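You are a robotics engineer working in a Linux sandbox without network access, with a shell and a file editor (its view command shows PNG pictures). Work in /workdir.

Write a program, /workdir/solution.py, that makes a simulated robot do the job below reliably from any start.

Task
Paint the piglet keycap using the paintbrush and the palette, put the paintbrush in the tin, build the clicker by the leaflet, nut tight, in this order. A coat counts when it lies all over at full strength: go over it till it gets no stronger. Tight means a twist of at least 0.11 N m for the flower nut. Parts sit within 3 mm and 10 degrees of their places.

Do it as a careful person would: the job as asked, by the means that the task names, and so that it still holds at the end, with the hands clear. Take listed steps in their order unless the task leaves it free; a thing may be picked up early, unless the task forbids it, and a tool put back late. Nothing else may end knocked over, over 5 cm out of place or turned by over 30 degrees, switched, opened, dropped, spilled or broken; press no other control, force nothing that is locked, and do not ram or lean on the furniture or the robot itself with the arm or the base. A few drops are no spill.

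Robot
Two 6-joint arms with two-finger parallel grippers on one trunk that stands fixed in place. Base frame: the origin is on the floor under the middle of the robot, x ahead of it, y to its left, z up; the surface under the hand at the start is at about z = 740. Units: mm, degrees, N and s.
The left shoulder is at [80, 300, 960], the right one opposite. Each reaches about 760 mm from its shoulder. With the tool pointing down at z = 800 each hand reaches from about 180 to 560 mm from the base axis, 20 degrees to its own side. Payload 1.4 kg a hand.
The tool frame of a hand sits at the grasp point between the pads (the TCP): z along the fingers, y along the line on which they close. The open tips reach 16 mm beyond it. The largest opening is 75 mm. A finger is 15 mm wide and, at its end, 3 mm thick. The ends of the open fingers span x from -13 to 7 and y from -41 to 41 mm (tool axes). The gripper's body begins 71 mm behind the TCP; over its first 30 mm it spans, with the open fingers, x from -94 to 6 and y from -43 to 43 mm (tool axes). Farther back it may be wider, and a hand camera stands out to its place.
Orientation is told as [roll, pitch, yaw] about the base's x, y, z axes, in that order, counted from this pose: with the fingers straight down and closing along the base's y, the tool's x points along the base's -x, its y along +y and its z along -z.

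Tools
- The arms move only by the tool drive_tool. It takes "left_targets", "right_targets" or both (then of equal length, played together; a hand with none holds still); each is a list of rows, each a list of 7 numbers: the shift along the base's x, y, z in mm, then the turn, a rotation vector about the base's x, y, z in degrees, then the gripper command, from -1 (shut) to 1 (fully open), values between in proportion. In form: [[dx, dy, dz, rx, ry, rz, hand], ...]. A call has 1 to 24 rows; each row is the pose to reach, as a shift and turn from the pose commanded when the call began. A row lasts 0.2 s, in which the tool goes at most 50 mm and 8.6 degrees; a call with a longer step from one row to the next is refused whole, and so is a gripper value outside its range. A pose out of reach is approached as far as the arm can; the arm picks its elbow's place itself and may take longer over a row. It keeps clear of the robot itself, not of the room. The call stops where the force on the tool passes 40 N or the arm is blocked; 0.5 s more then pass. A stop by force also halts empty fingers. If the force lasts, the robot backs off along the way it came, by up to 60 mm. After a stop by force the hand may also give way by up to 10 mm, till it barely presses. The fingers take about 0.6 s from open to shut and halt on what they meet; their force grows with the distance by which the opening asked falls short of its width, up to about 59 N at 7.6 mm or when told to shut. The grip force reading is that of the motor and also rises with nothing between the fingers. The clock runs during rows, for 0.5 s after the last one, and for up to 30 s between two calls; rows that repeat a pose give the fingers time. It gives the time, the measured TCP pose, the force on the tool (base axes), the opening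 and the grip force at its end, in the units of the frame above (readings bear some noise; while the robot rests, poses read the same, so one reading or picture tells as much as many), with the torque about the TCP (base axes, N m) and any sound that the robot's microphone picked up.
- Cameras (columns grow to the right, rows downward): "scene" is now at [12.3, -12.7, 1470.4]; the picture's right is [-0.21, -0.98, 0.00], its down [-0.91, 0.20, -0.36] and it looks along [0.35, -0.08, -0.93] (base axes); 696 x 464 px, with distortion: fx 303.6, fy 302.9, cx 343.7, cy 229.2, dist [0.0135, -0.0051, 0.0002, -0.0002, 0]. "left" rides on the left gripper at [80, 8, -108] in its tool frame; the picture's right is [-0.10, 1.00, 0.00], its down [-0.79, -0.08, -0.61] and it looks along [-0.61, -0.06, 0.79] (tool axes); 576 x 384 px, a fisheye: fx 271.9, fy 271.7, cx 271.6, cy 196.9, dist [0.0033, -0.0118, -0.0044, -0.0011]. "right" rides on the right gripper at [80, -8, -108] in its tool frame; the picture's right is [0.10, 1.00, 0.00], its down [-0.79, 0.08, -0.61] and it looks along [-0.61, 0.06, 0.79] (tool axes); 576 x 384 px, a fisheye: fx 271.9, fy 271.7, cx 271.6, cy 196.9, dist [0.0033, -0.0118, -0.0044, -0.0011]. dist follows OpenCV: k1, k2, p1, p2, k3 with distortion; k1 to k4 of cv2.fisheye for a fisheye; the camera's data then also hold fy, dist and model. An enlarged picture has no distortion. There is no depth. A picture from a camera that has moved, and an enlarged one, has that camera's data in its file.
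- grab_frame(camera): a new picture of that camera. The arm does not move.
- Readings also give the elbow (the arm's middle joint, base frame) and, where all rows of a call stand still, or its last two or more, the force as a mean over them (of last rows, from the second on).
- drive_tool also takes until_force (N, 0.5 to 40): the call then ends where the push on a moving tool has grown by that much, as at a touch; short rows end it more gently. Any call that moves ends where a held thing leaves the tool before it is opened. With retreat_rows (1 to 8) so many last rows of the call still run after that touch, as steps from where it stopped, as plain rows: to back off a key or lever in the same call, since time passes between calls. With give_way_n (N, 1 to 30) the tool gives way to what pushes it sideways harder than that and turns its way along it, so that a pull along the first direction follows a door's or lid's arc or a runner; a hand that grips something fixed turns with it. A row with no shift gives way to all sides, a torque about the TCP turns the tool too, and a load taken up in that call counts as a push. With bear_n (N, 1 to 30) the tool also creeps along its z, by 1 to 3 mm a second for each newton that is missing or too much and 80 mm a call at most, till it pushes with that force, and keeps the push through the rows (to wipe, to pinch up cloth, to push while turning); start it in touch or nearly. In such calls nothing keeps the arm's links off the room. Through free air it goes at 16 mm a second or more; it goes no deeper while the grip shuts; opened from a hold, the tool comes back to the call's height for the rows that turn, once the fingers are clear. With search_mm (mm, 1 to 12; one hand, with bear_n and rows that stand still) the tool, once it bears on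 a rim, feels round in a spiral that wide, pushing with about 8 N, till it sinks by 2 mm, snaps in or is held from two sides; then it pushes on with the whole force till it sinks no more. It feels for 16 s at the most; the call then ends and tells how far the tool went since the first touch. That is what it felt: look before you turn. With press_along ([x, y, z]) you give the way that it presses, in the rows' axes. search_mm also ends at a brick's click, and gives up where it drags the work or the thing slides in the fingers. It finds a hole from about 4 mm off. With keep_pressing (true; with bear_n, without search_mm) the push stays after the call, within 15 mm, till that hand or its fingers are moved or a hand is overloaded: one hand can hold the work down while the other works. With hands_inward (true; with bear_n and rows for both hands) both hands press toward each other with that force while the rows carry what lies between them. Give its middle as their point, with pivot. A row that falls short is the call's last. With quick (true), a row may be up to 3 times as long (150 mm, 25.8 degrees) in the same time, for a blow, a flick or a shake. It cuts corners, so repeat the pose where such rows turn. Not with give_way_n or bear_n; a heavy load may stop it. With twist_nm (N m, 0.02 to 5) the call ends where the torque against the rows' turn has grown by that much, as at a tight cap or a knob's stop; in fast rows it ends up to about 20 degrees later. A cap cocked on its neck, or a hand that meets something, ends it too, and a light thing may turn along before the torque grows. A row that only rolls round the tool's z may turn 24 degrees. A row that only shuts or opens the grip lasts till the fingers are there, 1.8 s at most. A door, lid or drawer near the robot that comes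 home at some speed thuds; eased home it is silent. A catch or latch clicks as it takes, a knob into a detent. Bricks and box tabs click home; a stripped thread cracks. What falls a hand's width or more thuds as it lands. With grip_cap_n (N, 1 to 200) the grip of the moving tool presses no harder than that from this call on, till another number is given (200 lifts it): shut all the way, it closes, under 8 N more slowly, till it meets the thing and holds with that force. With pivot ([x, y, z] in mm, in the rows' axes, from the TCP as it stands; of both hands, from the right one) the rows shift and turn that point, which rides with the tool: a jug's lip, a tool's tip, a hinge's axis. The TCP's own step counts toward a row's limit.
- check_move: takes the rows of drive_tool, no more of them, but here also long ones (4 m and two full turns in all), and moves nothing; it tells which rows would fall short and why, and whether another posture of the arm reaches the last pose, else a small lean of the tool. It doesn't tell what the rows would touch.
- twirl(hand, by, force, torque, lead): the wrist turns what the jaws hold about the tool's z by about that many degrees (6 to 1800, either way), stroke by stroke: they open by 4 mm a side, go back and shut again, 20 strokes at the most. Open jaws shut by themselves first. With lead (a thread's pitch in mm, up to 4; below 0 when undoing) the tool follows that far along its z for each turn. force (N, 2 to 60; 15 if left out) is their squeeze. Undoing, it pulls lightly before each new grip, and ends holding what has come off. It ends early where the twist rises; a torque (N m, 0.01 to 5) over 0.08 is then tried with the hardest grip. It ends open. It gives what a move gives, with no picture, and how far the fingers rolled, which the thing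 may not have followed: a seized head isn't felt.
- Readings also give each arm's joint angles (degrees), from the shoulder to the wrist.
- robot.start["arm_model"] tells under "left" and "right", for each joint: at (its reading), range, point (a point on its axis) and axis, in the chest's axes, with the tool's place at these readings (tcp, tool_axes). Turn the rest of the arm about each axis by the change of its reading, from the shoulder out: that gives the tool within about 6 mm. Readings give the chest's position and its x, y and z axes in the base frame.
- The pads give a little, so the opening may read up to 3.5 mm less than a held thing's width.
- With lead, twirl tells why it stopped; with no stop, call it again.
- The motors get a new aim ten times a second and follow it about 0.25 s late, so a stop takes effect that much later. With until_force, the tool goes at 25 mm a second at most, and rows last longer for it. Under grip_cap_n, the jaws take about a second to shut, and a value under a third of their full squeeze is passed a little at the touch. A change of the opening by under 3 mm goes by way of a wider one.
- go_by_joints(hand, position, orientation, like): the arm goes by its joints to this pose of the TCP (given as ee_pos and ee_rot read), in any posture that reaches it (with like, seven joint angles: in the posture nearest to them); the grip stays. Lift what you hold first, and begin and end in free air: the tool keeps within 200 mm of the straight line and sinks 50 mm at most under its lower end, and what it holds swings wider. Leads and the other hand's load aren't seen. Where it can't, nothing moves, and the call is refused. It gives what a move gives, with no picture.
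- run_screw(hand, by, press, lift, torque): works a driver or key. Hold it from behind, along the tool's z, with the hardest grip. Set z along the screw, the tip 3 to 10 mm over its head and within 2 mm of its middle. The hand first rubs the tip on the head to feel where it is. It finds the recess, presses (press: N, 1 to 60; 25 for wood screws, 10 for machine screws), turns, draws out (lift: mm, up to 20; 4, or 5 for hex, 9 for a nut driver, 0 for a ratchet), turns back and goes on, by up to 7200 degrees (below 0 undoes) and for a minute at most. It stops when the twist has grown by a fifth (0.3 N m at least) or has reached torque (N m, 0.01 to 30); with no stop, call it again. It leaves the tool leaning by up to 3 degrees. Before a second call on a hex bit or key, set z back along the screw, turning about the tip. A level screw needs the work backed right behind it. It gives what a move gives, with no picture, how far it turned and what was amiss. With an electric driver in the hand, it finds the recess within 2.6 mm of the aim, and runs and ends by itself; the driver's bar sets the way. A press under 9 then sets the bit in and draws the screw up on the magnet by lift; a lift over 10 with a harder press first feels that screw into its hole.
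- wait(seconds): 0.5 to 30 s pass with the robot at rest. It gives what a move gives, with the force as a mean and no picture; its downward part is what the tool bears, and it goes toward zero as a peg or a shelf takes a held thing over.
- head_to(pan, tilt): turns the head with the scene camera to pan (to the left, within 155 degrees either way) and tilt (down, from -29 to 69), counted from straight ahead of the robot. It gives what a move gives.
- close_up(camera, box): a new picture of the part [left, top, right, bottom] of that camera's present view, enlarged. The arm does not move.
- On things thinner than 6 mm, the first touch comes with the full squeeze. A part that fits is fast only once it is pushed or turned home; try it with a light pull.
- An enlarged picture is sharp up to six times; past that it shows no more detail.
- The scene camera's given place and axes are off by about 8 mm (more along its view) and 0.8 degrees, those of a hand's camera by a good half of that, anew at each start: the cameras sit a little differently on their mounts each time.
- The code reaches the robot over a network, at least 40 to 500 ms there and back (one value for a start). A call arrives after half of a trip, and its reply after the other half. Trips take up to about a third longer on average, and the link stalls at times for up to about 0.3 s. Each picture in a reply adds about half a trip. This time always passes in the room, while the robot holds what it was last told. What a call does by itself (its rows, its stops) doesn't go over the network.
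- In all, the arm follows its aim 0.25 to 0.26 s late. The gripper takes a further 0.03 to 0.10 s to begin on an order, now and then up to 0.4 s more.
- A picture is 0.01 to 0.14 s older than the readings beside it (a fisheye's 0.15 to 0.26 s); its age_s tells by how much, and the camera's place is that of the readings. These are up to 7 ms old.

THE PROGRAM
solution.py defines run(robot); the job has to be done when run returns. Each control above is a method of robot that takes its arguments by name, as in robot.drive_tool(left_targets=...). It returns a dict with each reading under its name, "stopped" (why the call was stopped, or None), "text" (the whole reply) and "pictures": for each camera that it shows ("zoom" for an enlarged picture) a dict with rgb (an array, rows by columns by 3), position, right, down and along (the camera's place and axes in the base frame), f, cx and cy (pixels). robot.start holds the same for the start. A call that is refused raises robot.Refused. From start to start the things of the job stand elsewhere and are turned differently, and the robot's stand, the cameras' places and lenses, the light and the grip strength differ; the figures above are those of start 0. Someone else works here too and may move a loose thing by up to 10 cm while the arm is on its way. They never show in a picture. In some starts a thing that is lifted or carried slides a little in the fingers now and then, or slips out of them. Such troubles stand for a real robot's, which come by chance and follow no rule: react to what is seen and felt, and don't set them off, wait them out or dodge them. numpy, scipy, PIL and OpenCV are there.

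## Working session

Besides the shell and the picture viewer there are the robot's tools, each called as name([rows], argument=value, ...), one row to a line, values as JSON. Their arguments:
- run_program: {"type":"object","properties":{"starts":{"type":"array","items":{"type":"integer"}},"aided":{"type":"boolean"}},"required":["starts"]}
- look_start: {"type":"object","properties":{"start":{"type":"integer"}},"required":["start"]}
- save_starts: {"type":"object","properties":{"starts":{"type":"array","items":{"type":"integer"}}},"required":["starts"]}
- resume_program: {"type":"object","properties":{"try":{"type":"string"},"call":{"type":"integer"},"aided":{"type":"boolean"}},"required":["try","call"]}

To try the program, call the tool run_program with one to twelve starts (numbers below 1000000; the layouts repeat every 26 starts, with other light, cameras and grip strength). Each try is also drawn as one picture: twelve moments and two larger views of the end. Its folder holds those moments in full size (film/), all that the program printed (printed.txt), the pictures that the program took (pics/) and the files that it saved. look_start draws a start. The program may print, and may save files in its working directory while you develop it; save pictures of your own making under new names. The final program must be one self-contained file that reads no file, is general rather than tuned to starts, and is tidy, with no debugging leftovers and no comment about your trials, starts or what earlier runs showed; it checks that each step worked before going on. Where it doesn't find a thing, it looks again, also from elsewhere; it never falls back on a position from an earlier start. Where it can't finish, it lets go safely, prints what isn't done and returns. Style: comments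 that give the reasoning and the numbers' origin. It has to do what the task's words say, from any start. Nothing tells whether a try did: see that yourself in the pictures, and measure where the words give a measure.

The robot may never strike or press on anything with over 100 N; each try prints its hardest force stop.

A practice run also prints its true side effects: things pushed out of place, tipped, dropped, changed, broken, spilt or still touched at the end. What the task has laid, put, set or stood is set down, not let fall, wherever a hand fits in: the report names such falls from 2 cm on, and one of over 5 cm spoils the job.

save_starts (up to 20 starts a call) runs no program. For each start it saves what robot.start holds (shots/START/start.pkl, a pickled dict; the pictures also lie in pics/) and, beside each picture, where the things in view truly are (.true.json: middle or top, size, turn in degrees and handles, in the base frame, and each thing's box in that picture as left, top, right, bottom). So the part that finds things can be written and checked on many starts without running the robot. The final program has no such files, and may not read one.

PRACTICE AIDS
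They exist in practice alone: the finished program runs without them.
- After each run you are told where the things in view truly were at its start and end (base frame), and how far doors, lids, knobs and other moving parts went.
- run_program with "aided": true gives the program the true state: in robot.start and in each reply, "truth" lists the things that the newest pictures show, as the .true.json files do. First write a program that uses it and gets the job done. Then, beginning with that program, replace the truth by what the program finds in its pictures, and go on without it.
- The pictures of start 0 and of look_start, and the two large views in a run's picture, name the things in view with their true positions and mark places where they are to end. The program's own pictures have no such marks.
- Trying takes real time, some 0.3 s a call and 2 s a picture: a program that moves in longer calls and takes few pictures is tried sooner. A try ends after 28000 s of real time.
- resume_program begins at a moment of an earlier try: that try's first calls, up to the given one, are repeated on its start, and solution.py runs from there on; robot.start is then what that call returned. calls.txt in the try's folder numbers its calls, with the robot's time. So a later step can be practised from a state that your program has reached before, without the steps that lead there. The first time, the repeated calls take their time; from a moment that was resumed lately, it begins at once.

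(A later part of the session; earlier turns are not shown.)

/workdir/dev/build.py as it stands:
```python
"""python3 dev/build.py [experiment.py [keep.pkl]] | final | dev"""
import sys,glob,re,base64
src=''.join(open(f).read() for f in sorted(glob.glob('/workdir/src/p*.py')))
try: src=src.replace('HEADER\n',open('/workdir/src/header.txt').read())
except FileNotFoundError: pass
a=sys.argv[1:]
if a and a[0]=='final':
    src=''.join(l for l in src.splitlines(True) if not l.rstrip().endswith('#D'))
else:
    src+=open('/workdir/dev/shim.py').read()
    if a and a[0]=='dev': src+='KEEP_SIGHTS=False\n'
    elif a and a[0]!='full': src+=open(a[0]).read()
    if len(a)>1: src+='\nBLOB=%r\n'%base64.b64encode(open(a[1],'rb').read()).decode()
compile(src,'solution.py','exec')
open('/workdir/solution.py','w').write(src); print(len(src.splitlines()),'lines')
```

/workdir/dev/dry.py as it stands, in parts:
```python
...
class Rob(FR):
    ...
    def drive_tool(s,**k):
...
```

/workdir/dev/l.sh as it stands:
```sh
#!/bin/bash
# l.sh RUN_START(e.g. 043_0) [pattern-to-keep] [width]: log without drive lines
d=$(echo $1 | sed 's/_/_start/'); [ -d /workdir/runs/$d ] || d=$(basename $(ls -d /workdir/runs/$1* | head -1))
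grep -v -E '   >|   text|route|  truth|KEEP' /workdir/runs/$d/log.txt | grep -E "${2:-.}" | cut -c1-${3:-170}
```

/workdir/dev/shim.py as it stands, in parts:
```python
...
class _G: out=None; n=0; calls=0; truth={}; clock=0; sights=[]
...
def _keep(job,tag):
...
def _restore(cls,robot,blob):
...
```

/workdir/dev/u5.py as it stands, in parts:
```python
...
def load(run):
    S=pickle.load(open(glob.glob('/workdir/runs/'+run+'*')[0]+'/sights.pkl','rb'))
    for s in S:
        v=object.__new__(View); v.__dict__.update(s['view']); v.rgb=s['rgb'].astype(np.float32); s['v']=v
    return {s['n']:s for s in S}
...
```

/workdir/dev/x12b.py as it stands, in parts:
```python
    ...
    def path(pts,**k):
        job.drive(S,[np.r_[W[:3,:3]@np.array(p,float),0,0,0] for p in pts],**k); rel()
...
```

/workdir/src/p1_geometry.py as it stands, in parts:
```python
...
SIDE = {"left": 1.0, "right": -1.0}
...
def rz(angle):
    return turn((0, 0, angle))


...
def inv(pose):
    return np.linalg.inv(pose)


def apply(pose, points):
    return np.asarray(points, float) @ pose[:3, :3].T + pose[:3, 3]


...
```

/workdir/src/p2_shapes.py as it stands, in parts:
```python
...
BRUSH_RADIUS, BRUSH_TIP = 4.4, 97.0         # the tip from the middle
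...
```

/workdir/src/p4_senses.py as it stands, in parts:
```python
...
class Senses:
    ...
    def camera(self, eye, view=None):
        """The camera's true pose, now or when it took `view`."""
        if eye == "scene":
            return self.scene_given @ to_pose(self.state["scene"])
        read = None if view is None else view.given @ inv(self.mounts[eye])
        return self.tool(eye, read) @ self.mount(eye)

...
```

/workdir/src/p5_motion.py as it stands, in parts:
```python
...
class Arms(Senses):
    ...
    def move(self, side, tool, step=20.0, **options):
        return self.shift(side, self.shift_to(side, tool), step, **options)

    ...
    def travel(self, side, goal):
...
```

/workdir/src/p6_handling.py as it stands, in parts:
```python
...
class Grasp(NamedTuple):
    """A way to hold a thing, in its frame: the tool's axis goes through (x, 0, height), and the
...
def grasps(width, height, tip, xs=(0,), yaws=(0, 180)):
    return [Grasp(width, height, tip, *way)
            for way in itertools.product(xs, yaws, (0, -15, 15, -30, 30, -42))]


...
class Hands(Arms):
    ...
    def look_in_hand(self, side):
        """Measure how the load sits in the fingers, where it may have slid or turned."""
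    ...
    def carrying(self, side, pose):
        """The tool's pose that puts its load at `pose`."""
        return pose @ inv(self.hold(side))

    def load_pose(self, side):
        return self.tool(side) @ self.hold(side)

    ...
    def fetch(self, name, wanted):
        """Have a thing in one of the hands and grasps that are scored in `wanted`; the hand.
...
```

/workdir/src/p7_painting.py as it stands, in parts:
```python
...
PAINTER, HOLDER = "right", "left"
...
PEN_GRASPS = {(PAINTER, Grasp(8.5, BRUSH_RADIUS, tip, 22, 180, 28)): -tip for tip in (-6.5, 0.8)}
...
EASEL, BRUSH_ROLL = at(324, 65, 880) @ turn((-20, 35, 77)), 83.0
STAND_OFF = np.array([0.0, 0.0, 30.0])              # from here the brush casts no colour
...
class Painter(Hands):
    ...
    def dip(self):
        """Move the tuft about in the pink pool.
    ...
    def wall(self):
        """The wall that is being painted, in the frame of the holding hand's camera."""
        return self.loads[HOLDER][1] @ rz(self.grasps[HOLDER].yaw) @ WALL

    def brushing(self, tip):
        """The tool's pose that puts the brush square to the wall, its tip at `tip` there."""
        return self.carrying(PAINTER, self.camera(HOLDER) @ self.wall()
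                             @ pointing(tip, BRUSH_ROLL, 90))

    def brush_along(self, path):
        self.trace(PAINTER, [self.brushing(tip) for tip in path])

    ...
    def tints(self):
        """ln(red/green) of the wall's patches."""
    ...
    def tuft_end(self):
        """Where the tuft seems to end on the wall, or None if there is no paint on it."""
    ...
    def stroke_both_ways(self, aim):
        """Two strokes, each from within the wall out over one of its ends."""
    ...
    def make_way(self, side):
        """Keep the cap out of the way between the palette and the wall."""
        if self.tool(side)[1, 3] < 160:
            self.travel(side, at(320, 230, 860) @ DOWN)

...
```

```bash
cd /workdir; grep -E '^(35[0-9]|36[0-6])\b' runs/043_start3/calls.txt | cut -c1-300; head -3 runs/043_start3/calls.txt | cut -c1-200; for s in 10 15 21; do echo == $s; dev/l.sh 043_$s 'STEP paint|TROUBLE|aim|coat' 120; done | awk '{$1=""; $2=""; print}' | cut -c1-100
```

```text
350 775.6 s close_up
351 777.0 s drive_tool
352 779.3 s drive_tool
353 781.3 s drive_tool
354 781.5 s close_up
355 783.5 s drive_tool
356 785.5 s drive_tool
357 785.6 s close_up
358 787.7 s drive_tool
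359 789.6 s drive_tool
360 789.9 s close_up
361 792.1 s drive_tool
362 794.2 s drive_tool
363 794.5 s close_up
364 796.7 s drive_tool
365 797.8 s drive_tool
366 804.3 s drive_tool
1 3.1 s drive_tool
2 4.3 s head_to
3 4.6 s grab_frame
 
  STEP paint the piglet's first wall
  aim [ 0. 0. -3.] tip [-3.18 7.1 -2.8 ] seen [-7. 8.5]
  aim [ 5.5 -1.4 -9.3] tip [3.97 0.04 3.53] seen [-5.75 0. ]
  aim [ 9.75 0.04 -2.97] tip [7. 2.75 4.46] seen [-2.75 3.5 ]
  coat [11. -0.75 -2.04] [27 42 46 40] [50 66 70 45] 0
  coat [ 9.5 -0.75 -2.04] [27 59 60 53] [49 83 86 59] 0
  coat [ 8. -0.75 -2.04] [ 41 162 161 69] [ 67 179 173 61] 0
  coat [ 8. -0.75 -2.04] [ 54 161 161 149] [ 85 177 173 74] 0
  coat [ 8. -0.75 -2.04] [ 69 163 161 149] [ 84 182 175 76] 0
  coat [ 8. -0.75 -2.04] [ 67 161 161 148] [186 182 174 75] 0
  coat [ 8. -0.75 -2.04] [149 161 160 148] [186 181 175 76] 0
  coat [ 8. -0.75 -2.04] [147 160 162 147] [185 179 177 147] 0
  coat [ 8. -0.75 -2.04] [149 163 162 149] [186 180 178 150] 1
  STEP paint the piglet's second wall
  aim [11. -0.75 -2.04] tip [9.76 1.96 4.23] seen [0. 4.5]
  aim [ 9.5 -2.54 -2.27] tip [ 7.86 -1.18 4.07] seen [-2. 0.75]
  coat [10. -1.93 -2.43] [ 0 29 46 41] [36 93 73 49] 0
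  coat [ 8.5 -1.93 -2.43] [28 42 62 57] [ 54 199 185 83] 0
  coat [ 7. -1.93 -2.43] [ 57 160 170 73] [ 74 204 183 82] 0
  coat [ 7. -1.93 -2.43] [ 59 162 170 156] [ 94 206 184 164] 0
  coat [ 7. -1.93 -2.43] [ 73 163 170 155] [216 202 183 164] 0
  coat [ 7. -1.93 -2.43] [154 162 170 155] [212 198 182 163] 0
  coat [ 7. -1.93 -2.43] [155 162 171 155] [214 201 184 164] 1
  STEP paint the piglet's third wall
  aim [10. -1.93 -2.43] tip [8.84 1.2 4. ] seen [-1.5 2.75]
  coat [10. -1.55 -2.5 ] [31 43 61 39] [53 70 72 47] 0
  coat [ 8.5 -1.55 -2.5 ] [45 73 77 70] [54 91 90 65] 0
  coat [ 8.5 -1.55 -2.5 ] [ 44 160 165 148] [ 73 194 181 63] 0
  coat [ 8.5 -1.55 -2.5 ] [ 60 160 165 148] [ 92 196 181 80] 0
  coat [ 8.5 -1.55 -2.5 ] [ 59 160 165 149] [ 91 196 183 80] 1
  coat [ 8.5 -1.55 -4. ] [ 75 159 166 149] [206 198 184 156] 0
  coat [ 8.5 -1.55 -4. ] [161 160 164 150] [205 195 182 154] 0
  coat [ 8.5 -1.55 -4. ] [162 160 165 149] [204 196 184 156] 1
  STEP paint the piglet's fourth wall
  aim [10. -1.55 -2.5 ] tip [8.54 0.23 3.56] seen [-1. 2.5]
  coat [ 9.5 -2.27 -2.94] [32 42 42 41] [53 73 90 67] 0
  coat [ 8. -2.27 -2.94] [44 73 75 72] [ 72 202 180 162] 0
  coat [ 6.5 -2.27 -2.94] [ 44 160 162 155] [ 73 205 180 163] 0
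  coat [ 6.5 -2.27 -2.94] [ 59 160 162 155] [ 93 202 178 162] 0
  coat [ 6.5 -2.27 -2.94] [ 78 159 165 155] [212 205 181 164] 0
  coat [ 6.5 -2.27 -2.94] [ 75 161 162 155] [209 203 180 163] 1
  coat [ 6.5 -2.27 -4.44] [164 161 164 156] [211 204 181 163] 0
  coat [ 6.5 -2.27 -4.44] [163 160 161 153] [208 202 178 161] 1
  TROUBLE put the nut on the nut has missed the stud
  TROUBLE put the nut on the nut has missed the stud
  TROUBLE put the nut on the nut has missed the stud
 
  STEP paint the piglet's first wall
  aim [ 0. 0. -3.] tip [-0.03 5.57 3.64] seen [-7.5 9.25]
  aim [ 6. -3.68 -2.86] tip [4.94 0.88 4.02] seen [-2.25 5. ]
  coat [ 6.75 -4.12 -2.48] [29 30 45 43] [55 55 53 50] 0
  coat [ 5.25 -4.12 -2.48] [28 46 78 72] [55 92 90 86] 0
  coat [ 3.75 -4.12 -2.48] [ 45 61 172 158] [ 75 91 181 158] 0
  coat [ 2.75 -4.12 -2.48] [ 44 78 171 158] [ 76 198 180 160] 0
  coat [ 2.75 -4.12 -2.48] [ 60 167 171 159] [ 95 199 181 159] 0
  coat [ 2.75 -4.12 -2.48] [ 75 168 170 158] [ 95 199 181 159] 0
  coat [ 2.75 -4.12 -2.48] [ 75 168 171 157] [219 200 180 161] 0
  coat [ 2.75 -4.12 -2.48] [ 74 167 173 157] [218 200 181 160] 1
  coat [ 2.75 -4.12 -3.98] [160 167 171 156] [216 199 181 157] 0
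  coat [ 2.75 -4.12 -3.98] [160 167 171 156] [216 200 180 158] 1
  STEP paint the piglet's second wall
  aim [ 6.75 -4.12 -2.48] tip [ 2.24 -1.24 3.86] seen [-4. 2.25]
  aim [ 9.25 -3.49 -2.64] tip [ 5.66 -0.41 3.92] seen [-1. 3.]
  coat [ 8.75 -3.41 -2.58] [ 0 44 42 40] [34 68 69 46] 0
  coat [ 7.25 -3.41 -2.58] [41 61 74 54] [ 49 84 176 62] 0
  coat [ 5.75 -3.41 -2.58] [ 40 164 160 68] [ 49 179 176 61] 0
  coat [ 5.75 -3.41 -2.58] [ 56 164 159 149] [ 68 179 175 77] 0
  coat [ 5.75 -3.41 -2.58] [ 56 164 160 149] [ 67 180 177 78] 1
  coat [ 5.75 -3.41 -4.08] [ 55 163 161 149] [ 69 180 177 149] 0
  coat [ 5.75 -3.41 -4.08] [ 70 165 161 149] [ 86 179 178 151] 0
  coat [ 5.75 -3.41 -4.08] [ 72 165 161 150] [190 179 177 150] 0
  coat [ 5.75 -3.41 -4.08] [151 164 159 148] [188 179 178 148] 0
  coat [ 5.75 -3.41 -4.08] [152 164 160 148] [188 179 180 150] 1
  STEP paint the piglet's third wall
  aim [ 8.75 -3.41 -2.58] tip [ 7.21 -1.95 3.01] seen [0.25 0.75]
  aim [ 7. -2.7 -3.49] tip [ 5.89 -1.78 3.08] seen [-0.5 1. ]
  coat [ 6. -2.78 -3.42] [45 61 57 42] [55 96 90 51] 0
  coat [ 4.5 -2.78 -3.42] [ 45 76 161 72] [ 55 204 89 67] 0
  coat [ 4.5 -2.78 -3.42] [ 61 168 164 156] [ 75 207 182 68] 0
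  coat [ 4.5 -2.78 -3.42] [ 78 165 162 156] [ 95 207 182 87] 0
  coat [ 4.5 -2.78 -3.42] [ 78 166 162 155] [ 95 206 181 161] 0
  coat [ 4.5 -2.78 -3.42] [168 165 162 154] [213 206 181 160] 0
  coat [ 4.5 -2.78 -3.42] [169 167 163 156] [215 210 182 161] 1
  STEP paint the piglet's fourth wall
  aim [ 6. -2.78 -3.42] tip [ 4.59 -2.67 3.33] seen [-1.25 -0.25]
  coat [ 5.75 -2.42 -3.17] [30 47 44 42] [34 70 72 48] 0
  coat [ 4.25 -2.42 -3.17] [44 61 77 55] [ 52 194 183 63] 0
  coat [ 2.75 -2.42 -3.17] [ 61 165 170 152] [ 73 195 184 64] 0
  coat [ 2.75 -2.42 -3.17] [ 61 164 170 153] [ 72 193 183 64] 1
  coat [ 2.75 -2.42 -4.67] [ 60 166 172 154] [ 92 195 183 80] 0
  coat [ 2.75 -2.42 -4.67] [ 75 166 171 153] [ 92 195 183 81] 0
  coat [ 2.75 -2.42 -4.67] [164 167 173 153] [ 92 195 184 81] 0
  coat [ 2.75 -2.42 -4.67] [164 166 171 154] [209 196 183 79] 0
  coat [ 2.75 -2.42 -4.67] [163 166 172 153] [206 196 183 80] 1
  coat [ 2.75 -2.42 -6.17] [164 165 171 152] [209 195 184 80] 2
  coat [ 2.75 -2.42 -7.67] [164 168 171 151] [208 198 183 154] 0
  coat [ 2.75 -2.42 -7.67] [163 167 172 152] [207 197 183 153] 1
  TROUBLE put the cover on the cover has been moved
  TROUBLE put the cover on the cover is out of reach
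  TROUBLE put the cover on the cover is out of reach
  TROUBLE put the cover on the cover is out of reach
  TROUBLE put the cover on the cover is out of reach
  TROUBLE put the cover on the cover is out of reach
 
  STEP paint the piglet's first wall
  aim [ 0. 0. -3.] tip [-0.98 1.32 -0.07] seen [-5.25 5.25]
  aim [ 3.75 -3.93 -6.57] tip [ 4.43 -3.53 0.03] seen [0. 0.5]
  aim [ 2.25 -4.03 -6.47] tip [ 1.92 -2.99 -0.21] seen [-2.25 1.25]
  coat [ 3. -4.24 -6.71] [44 59 58 41] [54 91 89 52] 0
  coat [ 1.5 -4.24 -6.71] [ 44 74 161 56] [ 74 202 182 70] 0
  coat [ 0. -4.24 -6.71] [ 59 160 162 156] [ 72 199 180 70] 0
  coat [ 0. -4.24 -6.71] [ 59 162 163 155] [ 73 202 184 71] 1
  coat [ 0. -4.24 -8.21] [ 75 163 164 155] [ 94 203 184 89] 0
  coat [ 0. -4.24 -8.21] [161 164 164 155] [ 93 201 183 88] 0
  coat [ 0. -4.24 -8.21] [162 163 165 157] [209 202 184 88] 0
  coat [ 0. -4.24 -8.21] [161 161 164 156] [206 200 183 88] 1
  coat [ 0. -4.24 -9.71] [162 164 165 157] [207 202 184 89] 2
  coat [ 0. -4.24 -11.21] [162 162 164 156] [209 200 184 88] 3
  coat [ 0. -4.24 -12.71] [160 161 162 155] [206 198 182 87] 4
  TROUBLE paint the piglet's first wall the coat has stopped short of full strength
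  STEP paint the piglet's first wall
  aim [ 3. -4.24 -6.71] tip [ 0.69 -1.99 0.02] seen [-4.25 0.75]
  aim [ 5.75 -2.74 -6.48] tip [ 2.6 -0.46 0.15] seen [-2.5 2.5]
  coat [ 6.75 -2.96 -6.35] [162 163 163 157] [208 198 181 170] 0
  coat [ 6.75 -2.96 -6.35] [162 163 164 158] [207 199 182 169] 1
  STEP paint the piglet's second wall
  aim [ 6.75 -2.96 -6.35] tip [ 6.02 -2.03 0.03] seen [0.75 0. ]
  aim [ 4.5 -2.03 -6.47] tip [2.84 0.25 0.01] seen [-2.5 2.5]
  coat [ 5.5 -2.25 -6.49] [27 29 41 41] [49 64 69 47] 0
  coat [ 4. -2.25 -6.49] [42 60 73 56] [ 67 177 176 81] 0
  coat [ 2.5 -2.25 -6.49] [ 39 74 156 70] [ 66 174 176 81] 0
  coat [ 1.5 -2.25 -6.49] [ 70 162 159 152] [ 67 177 177 81] 0
  coat [ 1.5 -2.25 -6.49] [ 70 163 159 150] [ 85 176 177 81] 0
  coat [ 1.5 -2.25 -6.49] [148 163 159 150] [ 84 176 176 81] 0
  coat [ 3. -2.25 -6.49] [148 162 158 152] [185 176 176 157] 0
  coat [ 3. -2.25 -6.49] [147 162 157 151] [184 175 177 158] 1
  STEP paint the piglet's third wall
  aim [ 5.5 -2.25 -6.49] tip [ 5.75 -1.18 -0.43] seen [1. 3.]
  aim [ 3. -4.18 -6.93] tip [ 3.04 -2.97 -0.31] seen [-2.25 1. ]
  coat [ 3.75 -3.97 -6.81] [28 61 61 57] [55 93 92 70] 0
  coat [ 2.25 -3.97 -6.81] [ 44 168 171 71] [ 74 198 181 85] 0
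  coat [ 2.25 -3.97 -6.81] [ 58 168 171 153] [ 74 198 181 104] 0
  coat [ 2.25 -3.97 -6.81] [ 73 167 171 154] [ 93 197 180 164] 0
  coat [ 2.25 -3.97 -6.81] [ 74 169 172 155] [210 199 182 166] 0
  coat [ 2.25 -3.97 -6.81] [161 169 174 157] [212 199 182 166] 0
  coat [ 2.25 -3.97 -6.81] [159 168 172 156] [210 197 182 164] 1
  STEP paint the piglet's fourth wall
  aim [ 3.75 -3.97 -6.81] tip [ 5.29 -2.76 -0.41] seen [0.25 1. ]
  aim [ 2. -3.76 -6.91] tip [ 3.1 -2.15 -1.07] seen [-2. 1.5]
  coat [ 2.5 -3.65 -7.57] [45 45 59 42] [53 70 73 49] 0
  coat [ 1. -3.65 -7.57] [ 58 77 168 70] [ 72 189 180 81] 0
  coat [-0.5 -3.65 -7.57] [ 74 164 168 152] [ 71 190 179 81] 0
  coat [-0.5 -3.65 -7.57] [ 74 167 168 152] [ 72 190 181 82] 1
  coat [-0.5 -3.65 -9.07] [ 76 165 169 153] [ 70 191 182 82] 2
  coat [ -0.5 -3.65 -10.57] [ 73 165 168 151] [ 71 190 180 83] 3
  coat [ -0.5 -3.65 -12.07] [ 75 166 169 153] [ 72 191 182 82] 4
  TROUBLE paint the piglet's fourth wall the coat has stopped short of full strength
  STEP paint the piglet's fourth wall
  aim [ 2.5 -3.65 -7.57] tip [ 4.1 -1.66 -4.86] seen [3.75 2.25]
  aim [ -2.75 -3.91 -11.36] tip [-0.28 -1.72 -5.34] seen [-0.25 1.75]
  coat [ -4. -3.47 -11.84] [166 184 190 181] [ 76 176 173 155] 0
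  coat [ -4. -3.47 -11.84] [165 183 189 180] [ 78 175 172 154] 1
  coat [ -4. -3.47 -13.34] [166 184 190 180] [173 181 173 152] 0
  coat [ -4. -3.47 -13.34] [167 183 190 180] [175 179 173 154] 1
  TROUBLE put the nut on the nut has missed the stud
```

```bash
cd /workdir; ls runs; wc -l runs/0[12]*/printed.txt | tail -30; grep KEEP runs/043_start5/log.txt runs/043_start3/log.txt runs/043_start21/log.txt | cut -c1-80
```

```text
003_start3
004_start3
005_start20
006_start14
006_start25
007_start25
008_start25
009_start25
010_start52
010_start55
010_start58
010_start61
010_start62
010_start65
010_start67
010_start73
010_start75
010_start76
011_start25
012_start25
013_start25
014_start25
015_start25
016_start25
017_start25
018_start25
019_start25
020_start25
021_start25
022_start25
023_start25
024_start25
025_start25
026_start25
027_start25
028_start25
029_start25
030_start25
031_start25
032_start25
033_start25
034_start25
035_start25
036_start25
037_start25
038_start25
039_start25
040_start25
041_start25
042_start25
043_start0
043_start10
043_start15
043_start21
043_start3
043_start5
   0 runs/010_start52/printed.txt
   0 runs/010_start55/printed.txt
   0 runs/010_start58/printed.txt
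   0 runs/010_start61/printed.txt
   0 runs/010_start62/printed.txt
   0 runs/010_start65/printed.txt
   0 runs/010_start67/printed.txt
   0 runs/010_start73/printed.txt
   0 runs/010_start75/printed.txt
   0 runs/010_start76/printed.txt
  22 runs/011_start25/printed.txt
   0 runs/012_start25/printed.txt
  11 runs/013_start25/printed.txt
   0 runs/014_start25/printed.txt
   0 runs/015_start25/printed.txt
   0 runs/016_start25/printed.txt
   0 runs/017_start25/printed.txt
   0 runs/018_start25/printed.txt
   0 runs/019_start25/printed.txt
   0 runs/020_start25/printed.txt
   0 runs/021_start25/printed.txt
   0 runs/022_start25/printed.txt
   0 runs/023_start25/printed.txt
   0 runs/024_start25/printed.txt
   0 runs/025_start25/printed.txt
   0 runs/026_start25/printed.txt
   0 runs/027_start25/printed.txt
   0 runs/028_start25/printed.txt
   0 runs/029_start25/printed.txt
  33 total
runs/043_start5/log.txt:[14 4] KEEP 17 call 14
runs/043_start5/log.txt:[33 40] KEEP 16 call 33
runs/043_start5/log.txt:[51 64] KEEP 15 call 51
runs/043_start3/log.txt:[14 4] KEEP 17 call 14
runs/043_start3/log.txt:[35 37] KEEP 16 call 35
runs/043_start3/log.txt:[53 59] KEEP 15 call 53
runs/043_start3/log.txt:[162 282] KEEP 14 call 162
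runs/043_start21/log.txt:[14 4] KEEP 17 call 14
runs/043_start21/log.txt:[30 33] KEEP 16 call 30
runs/043_start21/log.txt:[48 55] KEEP 15 call 48
runs/043_start21/log.txt:[154 304] KEEP 14 call 154
runs/043_start21/log.txt:[216 457] KEEP 13 call 216
runs/043_start21/log.txt:[275 600] KEEP 12 call 275
runs/043_start21/log.txt:[369 829] KEEP 11 call 369
runs/043_start21/log.txt:[380 848] KEEP 10 call 380
runs/043_start21/log.txt:[387 859] KEEP 9 call 387
runs/043_start21/log.txt:[404 888] KEEP 8 call 404
runs/043_start21/log.txt:[428 927] KEEP 7 call 428
runs/043_start21/log.txt:[460 970] KEEP 6 call 460
runs/043_start21/log.txt:[578 1259] KEEP 5 call 578
runs/043_start21/log.txt:[604 1304] KEEP 4 call 604
runs/043_start21/log.txt:[648 1374] KEEP 3 call 648
runs/043_start21/log.txt:[675 1419] KEEP 2 call 675
runs/043_start21/log.txt:[714 1480] KEEP 1 call 714
runs/043_start21/log.txt:[716 1486] KEEP 0 call 716
```

```bash
cd /workdir; cat > dev/x25.py <<'EOF'

def ready(self):
    self.fetch("piglet", {(HOLDER, Grasp(29, 7, 2, 0, yaw, -15)): 0 for yaw in self.bare_walls})
    self.fetch("brush", PEN_GRASPS)
    self.make_way(HOLDER)
    self.dip()
    yaw = self.grasps[HOLDER].yaw
    self.travel(HOLDER, self.carrying(HOLDER, EASEL @ rz(-yaw)))
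    self.look_in_hand(HOLDER)
    self.travel(PAINTER, self.brushing(2 * STAND_OFF))
    self.look_in_hand(PAINTER)
    self.move(PAINTER, self.brushing(STAND_OFF), 8.0)
    self.bare_tint = self.tints()
def trial(self,tag,aim,path):
    aim=np.array(aim,float); path=[aim+p for p in path]
    self.brush_along([STAND_OFF,path[0]+(0,0,18),path[0]+(0,0,8)]+path)
    tip = apply(inv(self.camera(HOLDER) @ self.wall()) @ self.load_pose(PAINTER),(BRUSH_TIP, 0, BRUSH_RADIUS))
    seen=self.tuft_end(); F=np.array(self.reading['right_force'])
    self.brush_along([path[-1],path[-1]+(0,0,14),STAND_OFF,STAND_OFF])
    c=np.round(1000*(self.tints()-self.bare_tint)).astype(int)
    self.log('T',tag,'cmd',path[-1],'tip',tip,'seen',seen,*c)
def experiment(robot):
    job=_restore(Job,robot,BLOB); ready(job); _keep(job,'ready')
    a=(4.5,-2.5,-3.2)
    trial(job,'dwell',a,[(0,0,0)]*3)
    trial(job,'dwell',a,[(0,0,0)]*22)
    trial(job,'dwell',a,[(0,0,0)]*22)
    w=lambda c,A,n:[(0,c+A*s,0) for s in ([0,1,1,0,-1,-1]*n)][:22]
    for A in (4,4,7,7): trial(job,f'wig 0 {A}',a,w(0,A,3))
    job.look_in_hand(PAINTER)
    for A in (7,7,7): trial(job,f'wig -7 {A}',a,w(-7,A,3))
    job.look_in_hand(PAINTER)
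    for A in (7,7,7): trial(job,f'wig 7 {A}',a,w(7,-A,3))
    job.look_in_hand(PAINTER)
EOF
python3 dev/build.py dev/x25.py runs/043_start5/keep_15.pkl
```

```text
2288 lines
```

resume_program(try="043_start5", call=51, aided=true)

```text
start 5: the program ran to its end; ended at 220 s after 91 calls; force stops 0; side effects: ck piglet is still touched; ck brush is still touched; picture: runs/044_start5/film.png
truly, at the start (base frame, mm): paintbrush middle [372.0, -278.0, 762.0], turned 0.0 degrees; piglet keycap middle [279.0, -13.0, 747.0], turned 9.0 degrees; palette middle [459.0, -279.0, 745.0], turned -91.0 degrees; tin top [281.0, -339.0, 744.0], turned -91.0 degrees; clicker base middle [469.0, -83.0, 759.0], turned 89.0 degrees; clicker cover middle [524.0, 248.0, 744.0], turned -110.0 degrees; flower nut middle [327.0, 358.0, 747.0], turned 71.0 degrees; hen keycap middle [303.0, 181.0, 747.0], turned -12.0 degrees; cow keycap middle [423.0, 168.0, 747.0], turned -74.0 degrees; panda keycap middle [298.0, 127.0, 747.0], turned 141.0 degrees; brush rest middle [372.0, -283.0, 752.0], turned -90.0 degrees; tin middle [281.0, -339.0, 749.0], turned -91.0 degrees; first switch stem middle [468.0, -161.0, 774.0], slid to -0.0 (shut 0.0, open 3.0); second switch stem middle [468.0, -123.0, 774.0], slid to -0.0 (shut 0.0, open 3.0); third switch stem middle [469.0, -85.0, 774.0], slid to -0.0 (shut 0.0, open 3.0); fourth switch stem middle [470.0, -47.0, 774.0], slid to -0.0 (shut 0.0, open 3.0)
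truly, at the end (base frame, mm): paintbrush middle [314.0, -56.0, 965.0], turned 67.0 degrees; piglet keycap middle [340.0, 61.0, 885.0], turned 167.0 degrees; palette middle [459.0, -279.0, 745.0], turned -91.0 degrees; tin top [281.0, -339.0, 744.0], turned -91.0 degrees; clicker base middle [469.0, -83.0, 759.0], turned 89.0 degrees; clicker cover middle [524.0, 248.0, 744.0], turned -110.0 degrees; flower nut middle [327.0, 358.0, 747.0], turned 71.0 degrees; hen keycap middle [303.0, 181.0, 747.0], turned -12.0 degrees; cow keycap middle [423.0, 168.0, 747.0], turned -74.0 degrees; panda keycap middle [298.0, 127.0, 747.0], turned 141.0 degrees; fourth switch stem middle [470.0, -47.0, 774.0], slid to -0.0 (shut 0.0, open 3.0); third switch stem middle [469.0, -85.0, 774.0], slid to -0.0 (shut 0.0, open 3.0); second switch stem middle [468.0, -123.0, 774.0], slid to -0.0 (shut 0.0, open 3.0); first switch stem middle [468.0, -161.0, 774.0], slid to -0.0 (shut 0.0, open 3.0); leaflet middle [618.0, -106.0, 873.0], turned -89.0 degrees; brush rest middle [372.0, -283.0, 752.0], turned -90.0 degrees
truly, parts that move: first switch stem slides from 0 (shut) to 3 (open) mm: -0 at the start, -0 to -0 on the way, -0 at the end; second switch stem slides from 0 (shut) to 3 (open) mm: -0 at the start, -0 to -0 on the way, -0 at the end; third switch stem slides from 0 (shut) to 3 (open) mm: -0 at the start, -0 to -0 on the way, -0 at the end; fourth switch stem slides from 0 (shut) to 3 (open) mm: -0 at the start, -0 to -0 on the way, -0 at the end
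```

```bash
cd /workdir; dev/l.sh 044 ' T |brush in|Error|Trouble' 160; grep KEEP runs/044*/log.txt
```

```text
[21 101] brush in hand [2.37 0.07] 2.40 29.20 -11.67 1.18 [68.46 -0.   41.76] #6
[25 109] brush in hand [0. 0.] 0.00 29.20 -11.27 0.63 [68.41  0.01 41.84] #8
[34 130] brush in hand [-0.01  0.08] 0.00 30.00 -15.47 9.59 [68.36  0.01 41.93] #10
[40 136] T dwell cmd [ 4.5 -2.5 -3.2] tip [ 2.97 -1.9   2.74] seen [-2.75 -1.  ] [ 0 -2 -2 -1] [-2 -2  0  0] 
[44 144] T dwell cmd [ 4.5 -2.5 -3.2] tip [ 0.83 -4.14  2.69] seen [-5.25 -3.  ] [-2 -2 -1 -1] [-1 -1  0  0] 
[48 151] T dwell cmd [ 4.5 -2.5 -3.2] tip [ 2.19 -3.03  2.66] seen [-3.75 -2.12] [ 0 -1 -1 -1] [-1 -2  0 -1] 
[52 158] T wig 0 4 cmd [ 4.5 -6.5 -3.2] tip [ 1.82 -3.91  3.15] seen [-3.75 -0.5 ] [ 0 25 22 -1] [-1 26 29  0] 
[56 165] T wig 0 4 cmd [ 4.5 -6.5 -3.2] tip [ 1.29 -2.91  3.01] seen [-4.5   0.38] [ 0 40 35  0] [-1 25 28 -1] 
[60 172] T wig 0 7 cmd [ 4.5 -9.5 -3.2] tip [ 3.79 -8.33  3.04] seen [-1.5 -5. ] [24 55 48 -1] [27 39 42 -1] 
[64 178] T wig 0 7 cmd [ 4.5 -9.5 -3.2] tip [ 4.11 -7.61  3.05] seen [-1.25 -4.5 ] [ 25 155  62   0] [26 71 56 -1] 
[65 178] brush in hand [-0.01  0.08] 0.00 30.00 -14.87 8.79 [68.31  0.01 42.02] #26
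[69 185] T wig -7 7 cmd [  4.5 -16.5  -3.2] tip [  3.69 -16.06   2.93] seen [ -1.5 -12.5] [ 50 156  63  -2] [42 71 57  0] 
[73 192] T wig -7 7 cmd [  4.5 -16.5  -3.2] tip [  2.84 -13.91   3.12] seen [ -2.75 -10.75] [143 156  63   0] [ 73 159  57  -1] 
[77 199] T wig -7 7 cmd [  4.5 -16.5  -3.2] tip [  3.49 -15.53   3.29] seen [ -2.   -12.25] [144 157  63  -1] [173 159  57   0] 
[78 199] brush in hand [-0.01  0.08] 0.00 30.00 -14.82 8.76 [68.26  0.01 42.11] #33
[82 206] T wig 7 7 cmd [ 4.5 11.5 -3.2] tip [0.57 7.15 2.37] seen [-5.75  8.75] [143 157 147  33] [169 162  57  -1] 
[86 213] T wig 7 7 cmd [ 4.5 11.5 -3.2] tip [1.05 7.97 2.44] seen [-5.   9.5] [143 157 147  46] [168 158  72  37] 
[90 219] T wig 7 7 cmd [ 4.5 11.5 -3.2] tip [0.89 9.45 2.22] seen [-5.5 11. ] [142 156 147 137] [167 159  71  37] 
[91 219] brush in hand [ 0.04 -0.4 ] 0.00 30.20 -15.26 8.42 [68.52  0.01 41.65] #40
[36 132] KEEP ready call 36
```

```bash
cd /workdir; cat > dev/x26.py <<'EOF'

def experiment(robot):
    job=_restore(Job,robot,BLOB)
    job.loads,job.grasps=EXTRA_LOADS,{s:Grasp(*g) for s,g in EXTRA_GRASPS.items()}
    job.openings={s:0 for s in SIDE}; job.grip_widths={s:0 for s in SIDE}
    job.stroke_both_ways(np.array([1.5,-.63,-2.41]))
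    print(job.reading['text']); print({k:v for k,v in job.reading.items() if k not in('text','pictures','truth')})
EOF
python3 - <<'EOF'
import pickle
S=pickle.load(open('/workdir/runs/043_start3/sights.pkl','rb'))
s=[s for s in S if s['n']==143][0]
open('/workdir/dev/x26.py','a').write('EXTRA_LOADS={'+','.join(f"{k!r}:({n!r},np.array({p.tolist()}))" for k,(n,p) in s['loads'].items())+'}\nEXTRA_GRASPS={"left":(29,7,2,0,0,-15),"right":(8.5,4.4,-6.5,22,180,28)}\n')
EOF
dev/l.sh 043_3 'at grasp' | tail -2
python3 dev/build.py dev/x26.py runs/043_start3/keep_14.pkl
```

```text
[116 162] at grasp right brush [  18.32    0.     10.04   43.55   -0.   -174.65] [-0.04  1.11 -0.85 -0.46  0.12 -0.13] 
[178 314] at grasp left piglet [ -2.57   0.    18.91   0.   -15.     0.  ] [-0.52  0.   -1.28  0.05 -0.26 -0.04] 
2263 lines
```

resume_program(try="043_start3", call=351, aided=true)

```text
start 3: the program ran to its end; ended at 779 s after 1 calls; force stops 0; side effects: ck piglet is still touched; ck brush is still touched; picture: runs/045_start3/film.png
truly, at the start (base frame, mm): paintbrush middle [467.0, -361.0, 762.0], turned 2.0 degrees; piglet keycap middle [428.0, -91.0, 747.0], turned -21.0 degrees; palette middle [560.0, -393.0, 745.0], turned -75.0 degrees; tin top [363.0, -374.0, 744.0], turned -96.0 degrees; clicker base middle [518.0, -135.0, 759.0], turned -90.0 degrees; clicker cover middle [351.0, 198.0, 744.0], turned -86.0 degrees; flower nut middle [577.0, 255.0, 747.0], turned 70.0 degrees; hen keycap middle [478.0, 66.0, 747.0], turned 9.0 degrees; cow keycap middle [514.0, 130.0, 747.0], turned 158.0 degrees; panda keycap middle [423.0, 174.0, 747.0], turned -71.0 degrees; tin middle [363.0, -374.0, 749.0], turned -96.0 degrees; brush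 rest middle [468.0, -366.0, 752.0], turned -88.0 degrees; fourth switch stem middle [518.0, -171.0, 774.0], slid to -0.0 (shut 0.0, open 3.0); third switch stem middle [518.0, -133.0, 774.0], slid to -0.0 (shut 0.0, open 3.0); second switch stem middle [518.0, -95.0, 774.0], slid to -0.0 (shut 0.0, open 3.0); first switch stem middle [518.0, -57.0, 774.0], slid to -0.0 (shut 0.0, open 3.0)
truly, at the end (base frame, mm): paintbrush middle [300.0, -8.0, 949.0], turned 75.0 degrees; piglet keycap middle [329.0, 81.0, 882.0], turned 82.0 degrees; palette middle [561.0, -394.0, 745.0], turned -75.0 degrees; tin top [363.0, -374.0, 744.0], turned -96.0 degrees; clicker base middle [518.0, -135.0, 759.0], turned -90.0 degrees; clicker cover middle [351.0, 198.0, 744.0], turned -86.0 degrees; flower nut middle [577.0, 255.0, 747.0], turned 70.0 degrees; hen keycap middle [478.0, 66.0, 747.0], turned 9.0 degrees; cow keycap middle [514.0, 130.0, 747.0], turned 158.0 degrees; panda keycap middle [423.0, 174.0, 747.0], turned -71.0 degrees; first switch stem middle [518.0, -57.0, 774.0], slid to -0.0 (shut 0.0, open 3.0); second switch stem middle [518.0, -95.0, 774.0], slid to -0.0 (shut 0.0, open 3.0); third switch stem middle [518.0, -133.0, 774.0], slid to -0.0 (shut 0.0, open 3.0); fourth switch stem middle [518.0, -171.0, 774.0], slid to -0.0 (shut 0.0, open 3.0); leaflet middle [680.0, -72.0, 873.0], turned -91.0 degrees; tin middle [363.0, -374.0, 749.0], turned -96.0 degrees
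truly, parts that move: fourth switch stem slides from 0 (shut) to 3 (open) mm: -0 at the start, -0 to -0 on the way, -0 at the end; third switch stem slides from 0 (shut) to 3 (open) mm: -0 at the start, -0 to -0 on the way, -0 at the end; second switch stem slides from 0 (shut) to 3 (open) mm: -0 at the start, -0 to -0 on the way, -0 at the end; first switch stem slides from 0 (shut) to 3 (open) mm: -0 at the start, -0 to -0 on the way, -0 at the end
clock: 779.3
left_ee_pos: [332.3, 87.6, 898.1]
left_ee_rot: [7.2, 21.0, 81.7]
left_force: [-0.2, -0.1, 0.1]
left_ft_torque: [0.1, -0.04, -0.02]
left_grip_width: 27.9
left_finger_force: 53.3
left_joint angles: [20.7, 18.0, 0.0, 109.4, 55.5, 68.0, 100.5]
left_elbow: [154.7, 263.4, 1211.4]
right_ee_pos: [292.8, 9.3, 940.8]
right_ee_rot: [65.9, -26.8, -82.0]
right_force: [0.2, -1.4, -0.6]
right_ft_torque: [0.0, 0.01, -0.03]
right_grip_width: 8.1
right_finger_force: 53.1
right_joint angles: [73.3, 5.1, 0.0, 131.8, 12.8, 155.0, 118.2]
right_elbow: [71.7, -257.7, 1222.5]
right hand out of reach, approached as far as the arm can: row 8 (row 8: joint 6 at its end (1 is at the shoulder); short by 6.0 mm and 0.0 degrees)
right joints allow a turn about the tool's z of: [0.0, -240.0]
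chest position: [-0.1, 0.0, 959.9]
chest axes: [[1.0, 0.0, 0.0], [0.0, 1.0, 0.0], [0.0, 0.0, 1.0]]
head pan, tilt: [0.1, 62.1]
{'stopped': None, 'clock': 779.3, 'left_ee_pos': [332.3, 87.6, 898.1], 'left_ee_rot': [7.2, 21.0, 81.7], 'left_force': [-0.2, -0.1, 0.1], 'left_ft_torque': [0.1, -0.04, -0.02], 'left_grip_width': 27.9, 'left_finger_force': 53.3, 'left_joint angles': [20.7, 18.0, 0.0, 109.4, 55.5, 68.0, 100.5], 'left_elbow': [154.7, 263.4, 1211.4], 'right_ee_pos': [292.8, 9.3, 940.8], 'right_ee_rot': [65.9, -26.8, -82.0], 'right_force': [0.2, -1.4, -0.6], 'right_ft_torque': [0.0, 0.01, -0.03], 'right_grip_width': 8.1, 'right_finger_force': 53.1, 'right_joint angles': [73.3, 5.1, 0.0, 131.8, 12.8, 155.0, 118.2], 'right_elbow': [71.7, -257.7, 1222.5], 'right hand out of reach, approached as far as the arm can': 'row 8 (row 8: joint 6 at its end (1 is at the shoulder); short by 6.0 mm and 0.0 degrees)', "right joints allow a turn about the tool's z of": [0.0, -240.0], 'chest position': [-0.1, 0.0, 959.9], 'chest axes': [[1.0, 0.0, 0.0], [0.0, 1.0, 0.0], [0.0, 0.0, 1.0]], 'head pan, tilt': [0.1, 62.1]}
```

```bash
cd /workdir; for s in 10 21; do echo == $s; grep -E -A2 'hover| height ' runs/043_start$s/log.txt | grep -E 'hover|height|truth' | awk '{ $1="";$2=""; print}' | cut -c1-110;  done; dev/l.sh 043_21 'pressed'
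```

```text
== 10
  hover cover [-0.53 -0.35 42.22 -0.13 0.26 -0.21]
  truth cover [306.0, -87.0, 787.0] -122.00 0 [782.0, 792.0] | est
  truth base [306.0, -86.0, 759.0] -121.00 0 [740.0, 778.0] | est [ 301.02 -79.45 -119.2 ]
  height [-0.54 -0.46 17.54 -0.57 0.14 -0.25]
  truth cover [306.0, -86.0, 763.0] -122.00 0 [758.0, 767.0] | est
  truth base [306.0, -86.0, 759.0] -121.00 0 [740.0, 778.0] | est [ 301.02 -79.45 -119.2 ]
  hover nut [ -0.2 -0.06 41.35 0.01 0.16 120.08]
  truth nut [260.0, -161.0, 788.0] -74.00 1 [781.0, 796.0] | est
  truth base [306.0, -86.0, 759.0] -121.00 0 [740.0, 778.0] | est [ 299.44 -79.62 -119.59]
  height [ 0.09 0.37 37.64 -0.05 -0.33 120.13]
  truth nut [261.0, -162.0, 785.0] -74.00 0 [778.0, 792.0] | est
  truth base [306.0, -86.0, 759.0] -121.00 0 [740.0, 778.0] | est [ 299.44 -79.62 -119.59]
  hover nut [ -0.19 -0.04 41.03 0.03 -0.06 119.98]
  truth nut [263.0, -160.0, 788.0] -73.00 1 [781.0, 795.0] | est
  truth base [306.0, -86.0, 759.0] -121.00 0 [740.0, 778.0] | est [ 300.21 -78.69 -119.4 ]
  height [ 0.57 0.37 37.52 0.42 -0.39 119.98]
  truth nut [263.0, -161.0, 785.0] -73.00 1 [778.0, 792.0] | est
  truth base [306.0, -86.0, 759.0] -121.00 0 [740.0, 778.0] | est [ 300.21 -78.69 -119.4 ]
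  hover nut [ 0.06 -0.39 41.02 0.04 0.22 119.98]
  truth nut [262.0, -159.0, 788.0] -73.00 1 [781.0, 795.0] | est
  truth base [306.0, -86.0, 759.0] -121.00 0 [740.0, 778.0] | est [ 299.72 -78.56 -119.48]
  height [ 0.98 1.3 37.69 0.14 -0.69 120.1 ]
  truth nut [263.0, -161.0, 785.0] -73.00 1 [778.0, 792.0] | est
  truth base [306.0, -86.0, 759.0] -121.00 0 [740.0, 778.0] | est [ 299.72 -78.56 -119.48]
  hover nut [ -0.24 0.19 42.34 -0.05 -0.07 120.07]
  truth nut [262.0, -160.0, 789.0] -74.00 1 [782.0, 796.0] | est
  truth base [306.0, -86.0, 759.0] -121.00 0 [740.0, 778.0] | est [ 299.72 -78.45 -119.54]
  height [ -0.13 -0.18 33.07 0.01 -0.25 120.02]
  truth nut [262.0, -160.0, 780.0] -74.00 0 [773.0, 787.0] | est
  truth base [306.0, -87.0, 760.0] -121.00 0 [740.0, 779.0] | est [ 299.72 -78.45 -119.54]
  hover hen [-0.43 0.53 45.27 -0.07 0.04 0.2 ]
  truth hen [349.0, -21.0, 793.0] -122.00 0 [785.0, 800.0] | est
  truth base [307.0, -86.0, 759.0] -122.00 0 [740.0, 778.0] | est [ 301.53 -79.15 -120.18]
  height [-0.66 -0.58 29.96 0.09 0.05 0.31]
  truth hen [348.0, -20.0, 778.0] -122.00 0 [771.0, 786.0] | est
  truth base [307.0, -86.0, 759.0] -122.00 0 [740.0, 778.0] | est [ 301.53 -79.15 -120.18]
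  hover cow [ 0.12 0.55 45.55 0.07 -0.04 -0.17]
  truth cow [328.0, -54.0, 792.0] -123.00 0 [785.0, 799.0] | est
  truth base [307.0, -86.0, 759.0] -122.00 0 [740.0, 778.0] | est [ 301.38 -79.46 -120.37]
  height [-1.02 -0.25 31.44 -0.04 0.42 -0.11]
  truth cow [328.0, -53.0, 778.0] -123.00 0 [771.0, 786.0] | est
  truth base [307.0, -86.0, 759.0] -122.00 0 [740.0, 778.0] | est [ 301.38 -79.46 -120.37]
  hover panda [ 0.06 0.56 45.84 -0.04 -0.16 0.06]
  truth panda [308.0, -85.0, 794.0] -122.00 0 [787.0, 802.0] | est
  truth base [307.0, -86.0, 759.0] -122.00 0 [740.0, 778.0] | est [ 301.21 -79.46 -120.55]
  height [-0.53 -0.42 29.76 -0.1 0.28 -0.02]
  truth panda [308.0, -85.0, 778.0] -122.00 0 [771.0, 786.0] | est
  truth base [307.0, -86.0, 759.0] -122.00 0 [740.0, 778.0] | est [ 301.21 -79.46 -120.55]
  hover piglet [-0.12 -0.56 44.28 -0.17 -0.01 0. ]
  truth piglet [288.0, -117.0, 793.0] -123.00 0 [786.0, 801.0] | est
  truth base [307.0, -86.0, 759.0] -122.00 0 [740.0, 778.0] | est [ 301.48 -79.63 -120.6 ]
  height [-0.17 0.17 28.15 0.19 -0.02 -0.09]
  truth piglet [288.0, -117.0, 778.0] -123.00 0 [771.0, 786.0] | est
  truth base [307.0, -86.0, 759.0] -122.00 0 [740.0, 778.0] | est [ 301.48 -79.63 -120.6 ]
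== 21
  hover cover [ 0.1 0.07 43. -0.11 0.01 0.12]
  truth cover [375.0, 74.0, 787.0] 89.00 0 [782.0, 791.0] | est
  truth base [374.0, 74.0, 759.0] 89.00 0 [740.0, 778.0] | est [361.32 80.46 90. ]
  height [-0.77 0.01 19.05 0.05 0.26 0.14]
  truth cover [375.0, 74.0, 763.0] 89.00 0 [758.0, 767.0] | est
  truth base [374.0, 74.0, 759.0] 89.00 0 [740.0, 778.0] | est [361.32 80.46 90. ]
  hover nut [ -0.07 0.02 41.51 0.03 0.01 -45.01]
  truth nut [376.0, 158.0, 788.0] 115.00 1 [781.0, 796.0] | est
  truth base [375.0, 74.0, 759.0] 89.00 0 [740.0, 778.0] | est [360.23 79.25 89.98]
  height [ -0.55 -0.33 37.66 0.14 0.26 -45.2 ]
  truth nut [376.0, 158.0, 785.0] 115.00 1 [778.0, 792.0] | est
  truth base [375.0, 74.0, 759.0] 89.00 0 [740.0, 778.0] | est [360.23 79.25 89.98]
  hover nut [ -0.3 0.45 41.94 -0.2 0.16 -44.79]
  truth nut [376.0, 158.0, 789.0] 116.00 0 [782.0, 796.0] | est
  truth base [375.0, 74.0, 759.0] 89.00 0 [740.0, 778.0] | est [360.39 80.11 90.41]
  height [ -0.54 -0.19 33.31 -0.17 -0.66 -44.67]
  truth nut [376.0, 159.0, 780.0] 116.00 0 [773.0, 787.0] | est
  truth base [375.0, 74.0, 759.0] 89.00 0 [740.0, 778.0] | est [360.39 80.11 90.41]
  hover hen [ 0.02 -0.54 45.99 -0.14 0.08 -0.21]
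  truth hen [374.0, -2.0, 793.0] 88.00 1 [785.0, 800.0] | est
  truth base [376.0, 76.0, 759.0] 88.00 0 [740.0, 778.0] | est [359.97 79.6 89.22]
  height [-0.77 -0.27 30.35 -0.23 0.24 -0.24]
  truth hen [373.0, -2.0, 778.0] 88.00 1 [771.0, 786.0] | est
  truth base [376.0, 76.0, 759.0] 88.00 0 [740.0, 778.0] | est [359.97 79.6 89.22]
  hover cow [ 0.21 0.38 44.69 0.1 -0.14 -0.06]
  truth cow [374.0, 36.0, 792.0] 88.00 1 [784.0, 799.0] | est
  truth base [376.0, 76.0, 759.0] 88.00 0 [740.0, 778.0] | est [360.98 80.23 89.04]
  height [-0.38 -0.23 30.93 -0.02 0.45 -0.02]
  truth cow [375.0, 36.0, 778.0] 88.00 1 [771.0, 786.0] | est
  truth base [376.0, 76.0, 759.0] 88.00 0 [740.0, 778.0] | est [360.98 80.23 89.04]
  hover panda [-0.03 -0.1 45.41 -0.15 -0.11 0.08]
  truth panda [376.0, 74.0, 793.0] 88.00 1 [786.0, 801.0] | est
  truth base [376.0, 76.0, 759.0] 88.00 0 [740.0, 778.0] | est [361.14 80.81 88.87]
  height [-0.19 -0.68 29.82 -0.35 0.22 0.12]
  truth panda [376.0, 74.0, 778.0] 88.00 1 [771.0, 786.0] | est
  truth base [376.0, 76.0, 759.0] 88.00 0 [740.0, 778.0] | est [361.14 80.81 88.87]
  hover piglet [ 0.06 0.05 45.12 -0.02 -0.16 -0.18]
  truth piglet [378.0, 114.0, 793.0] 88.00 1 [785.0, 801.0] | est
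  truth base [376.0, 76.0, 759.0] 88.00 0 [740.0, 778.0] | est [362.57 81.99 88.98]
  height [-1.08 0.2 29.71 -0.32 0.23 -0.02]
  truth piglet [378.0, 112.0, 778.0] 88.00 1 [771.0, 786.0] | est
  truth base [376.0, 76.0, 759.0] 88.00 0 [740.0, 778.0] | est [362.57 81.99 88.98]
[601 1301] pressed hen True 30.35 
[645 1372] pressed cow True 30.93 
[672 1416] pressed panda True 29.82 
[711 1478] pressed piglet True 29.71 
```

```bash
cd /workdir; grep -E -B3 ' height .* 37' runs/043_start10/log.txt | grep -E 'drive|height' | cut -c1-200; cat > dev/x27.py <<'EOF'

def experiment(robot):
    r=robot.drive_tool(left_targets=[[0,0,0,0,0,0,-1]]*2,bear_n=4,search_mm=4)
    print(r['text'])
    robot.grab_frame(camera='left'); print(_G.truth['flower nut'],_G.truth['clicker base'])
    r=robot.drive_tool(left_targets=[[0,0,0,0,0,0,0.15]]*2)
    robot.grab_frame(camera='left'); print(r['left_ee_pos'],_G.truth['flower nut']['centre'],_G.truth['clicker base']['centre'])
EOF
python3 dev/build.py dev/x27.py
```

```text
[395 826]    > drive l 10 [0.0, -0.4, -11.3, -0.1, -0.1, -0.1, -1.0]  => [248.2, -178.5, 808.7] [0.4, -20.1, -72.6] F [-1.3, 0.9, 2.3] T [0.08, -0.03, 0.01] w 25.70 58.90 
[396 826] height [  0.09   0.37  37.64  -0.05  -0.33 120.13] 
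[409 845]    > drive l 10 [0.0, -0.4, -11.1, 0.0, 0.0, 0.0, -1.0]  => [249.5, -178.3, 808.9] [0.8, -20.2, -72.7] F [0.9, -1.7, 3.3] T [0.13, 0.08, -0.05] w 25.70 58.90 
[410 845] height [  0.57   0.37  37.52   0.42  -0.39 119.98] 
[421 860]    > drive l 10 [0.4, -0.3, -11.0, -0.2, -0.1, 0.0, -1.0]  => [249.5, -178.9, 809.0] [0.7, -20.5, -72.5] F [0.7, -0.9, 3.1] T [0.13, 0.05, -0.01] w 25.70 58.80 
[422 860] height [  0.98   1.3   37.69   0.14  -0.69 120.1 ] 
2259 lines
```

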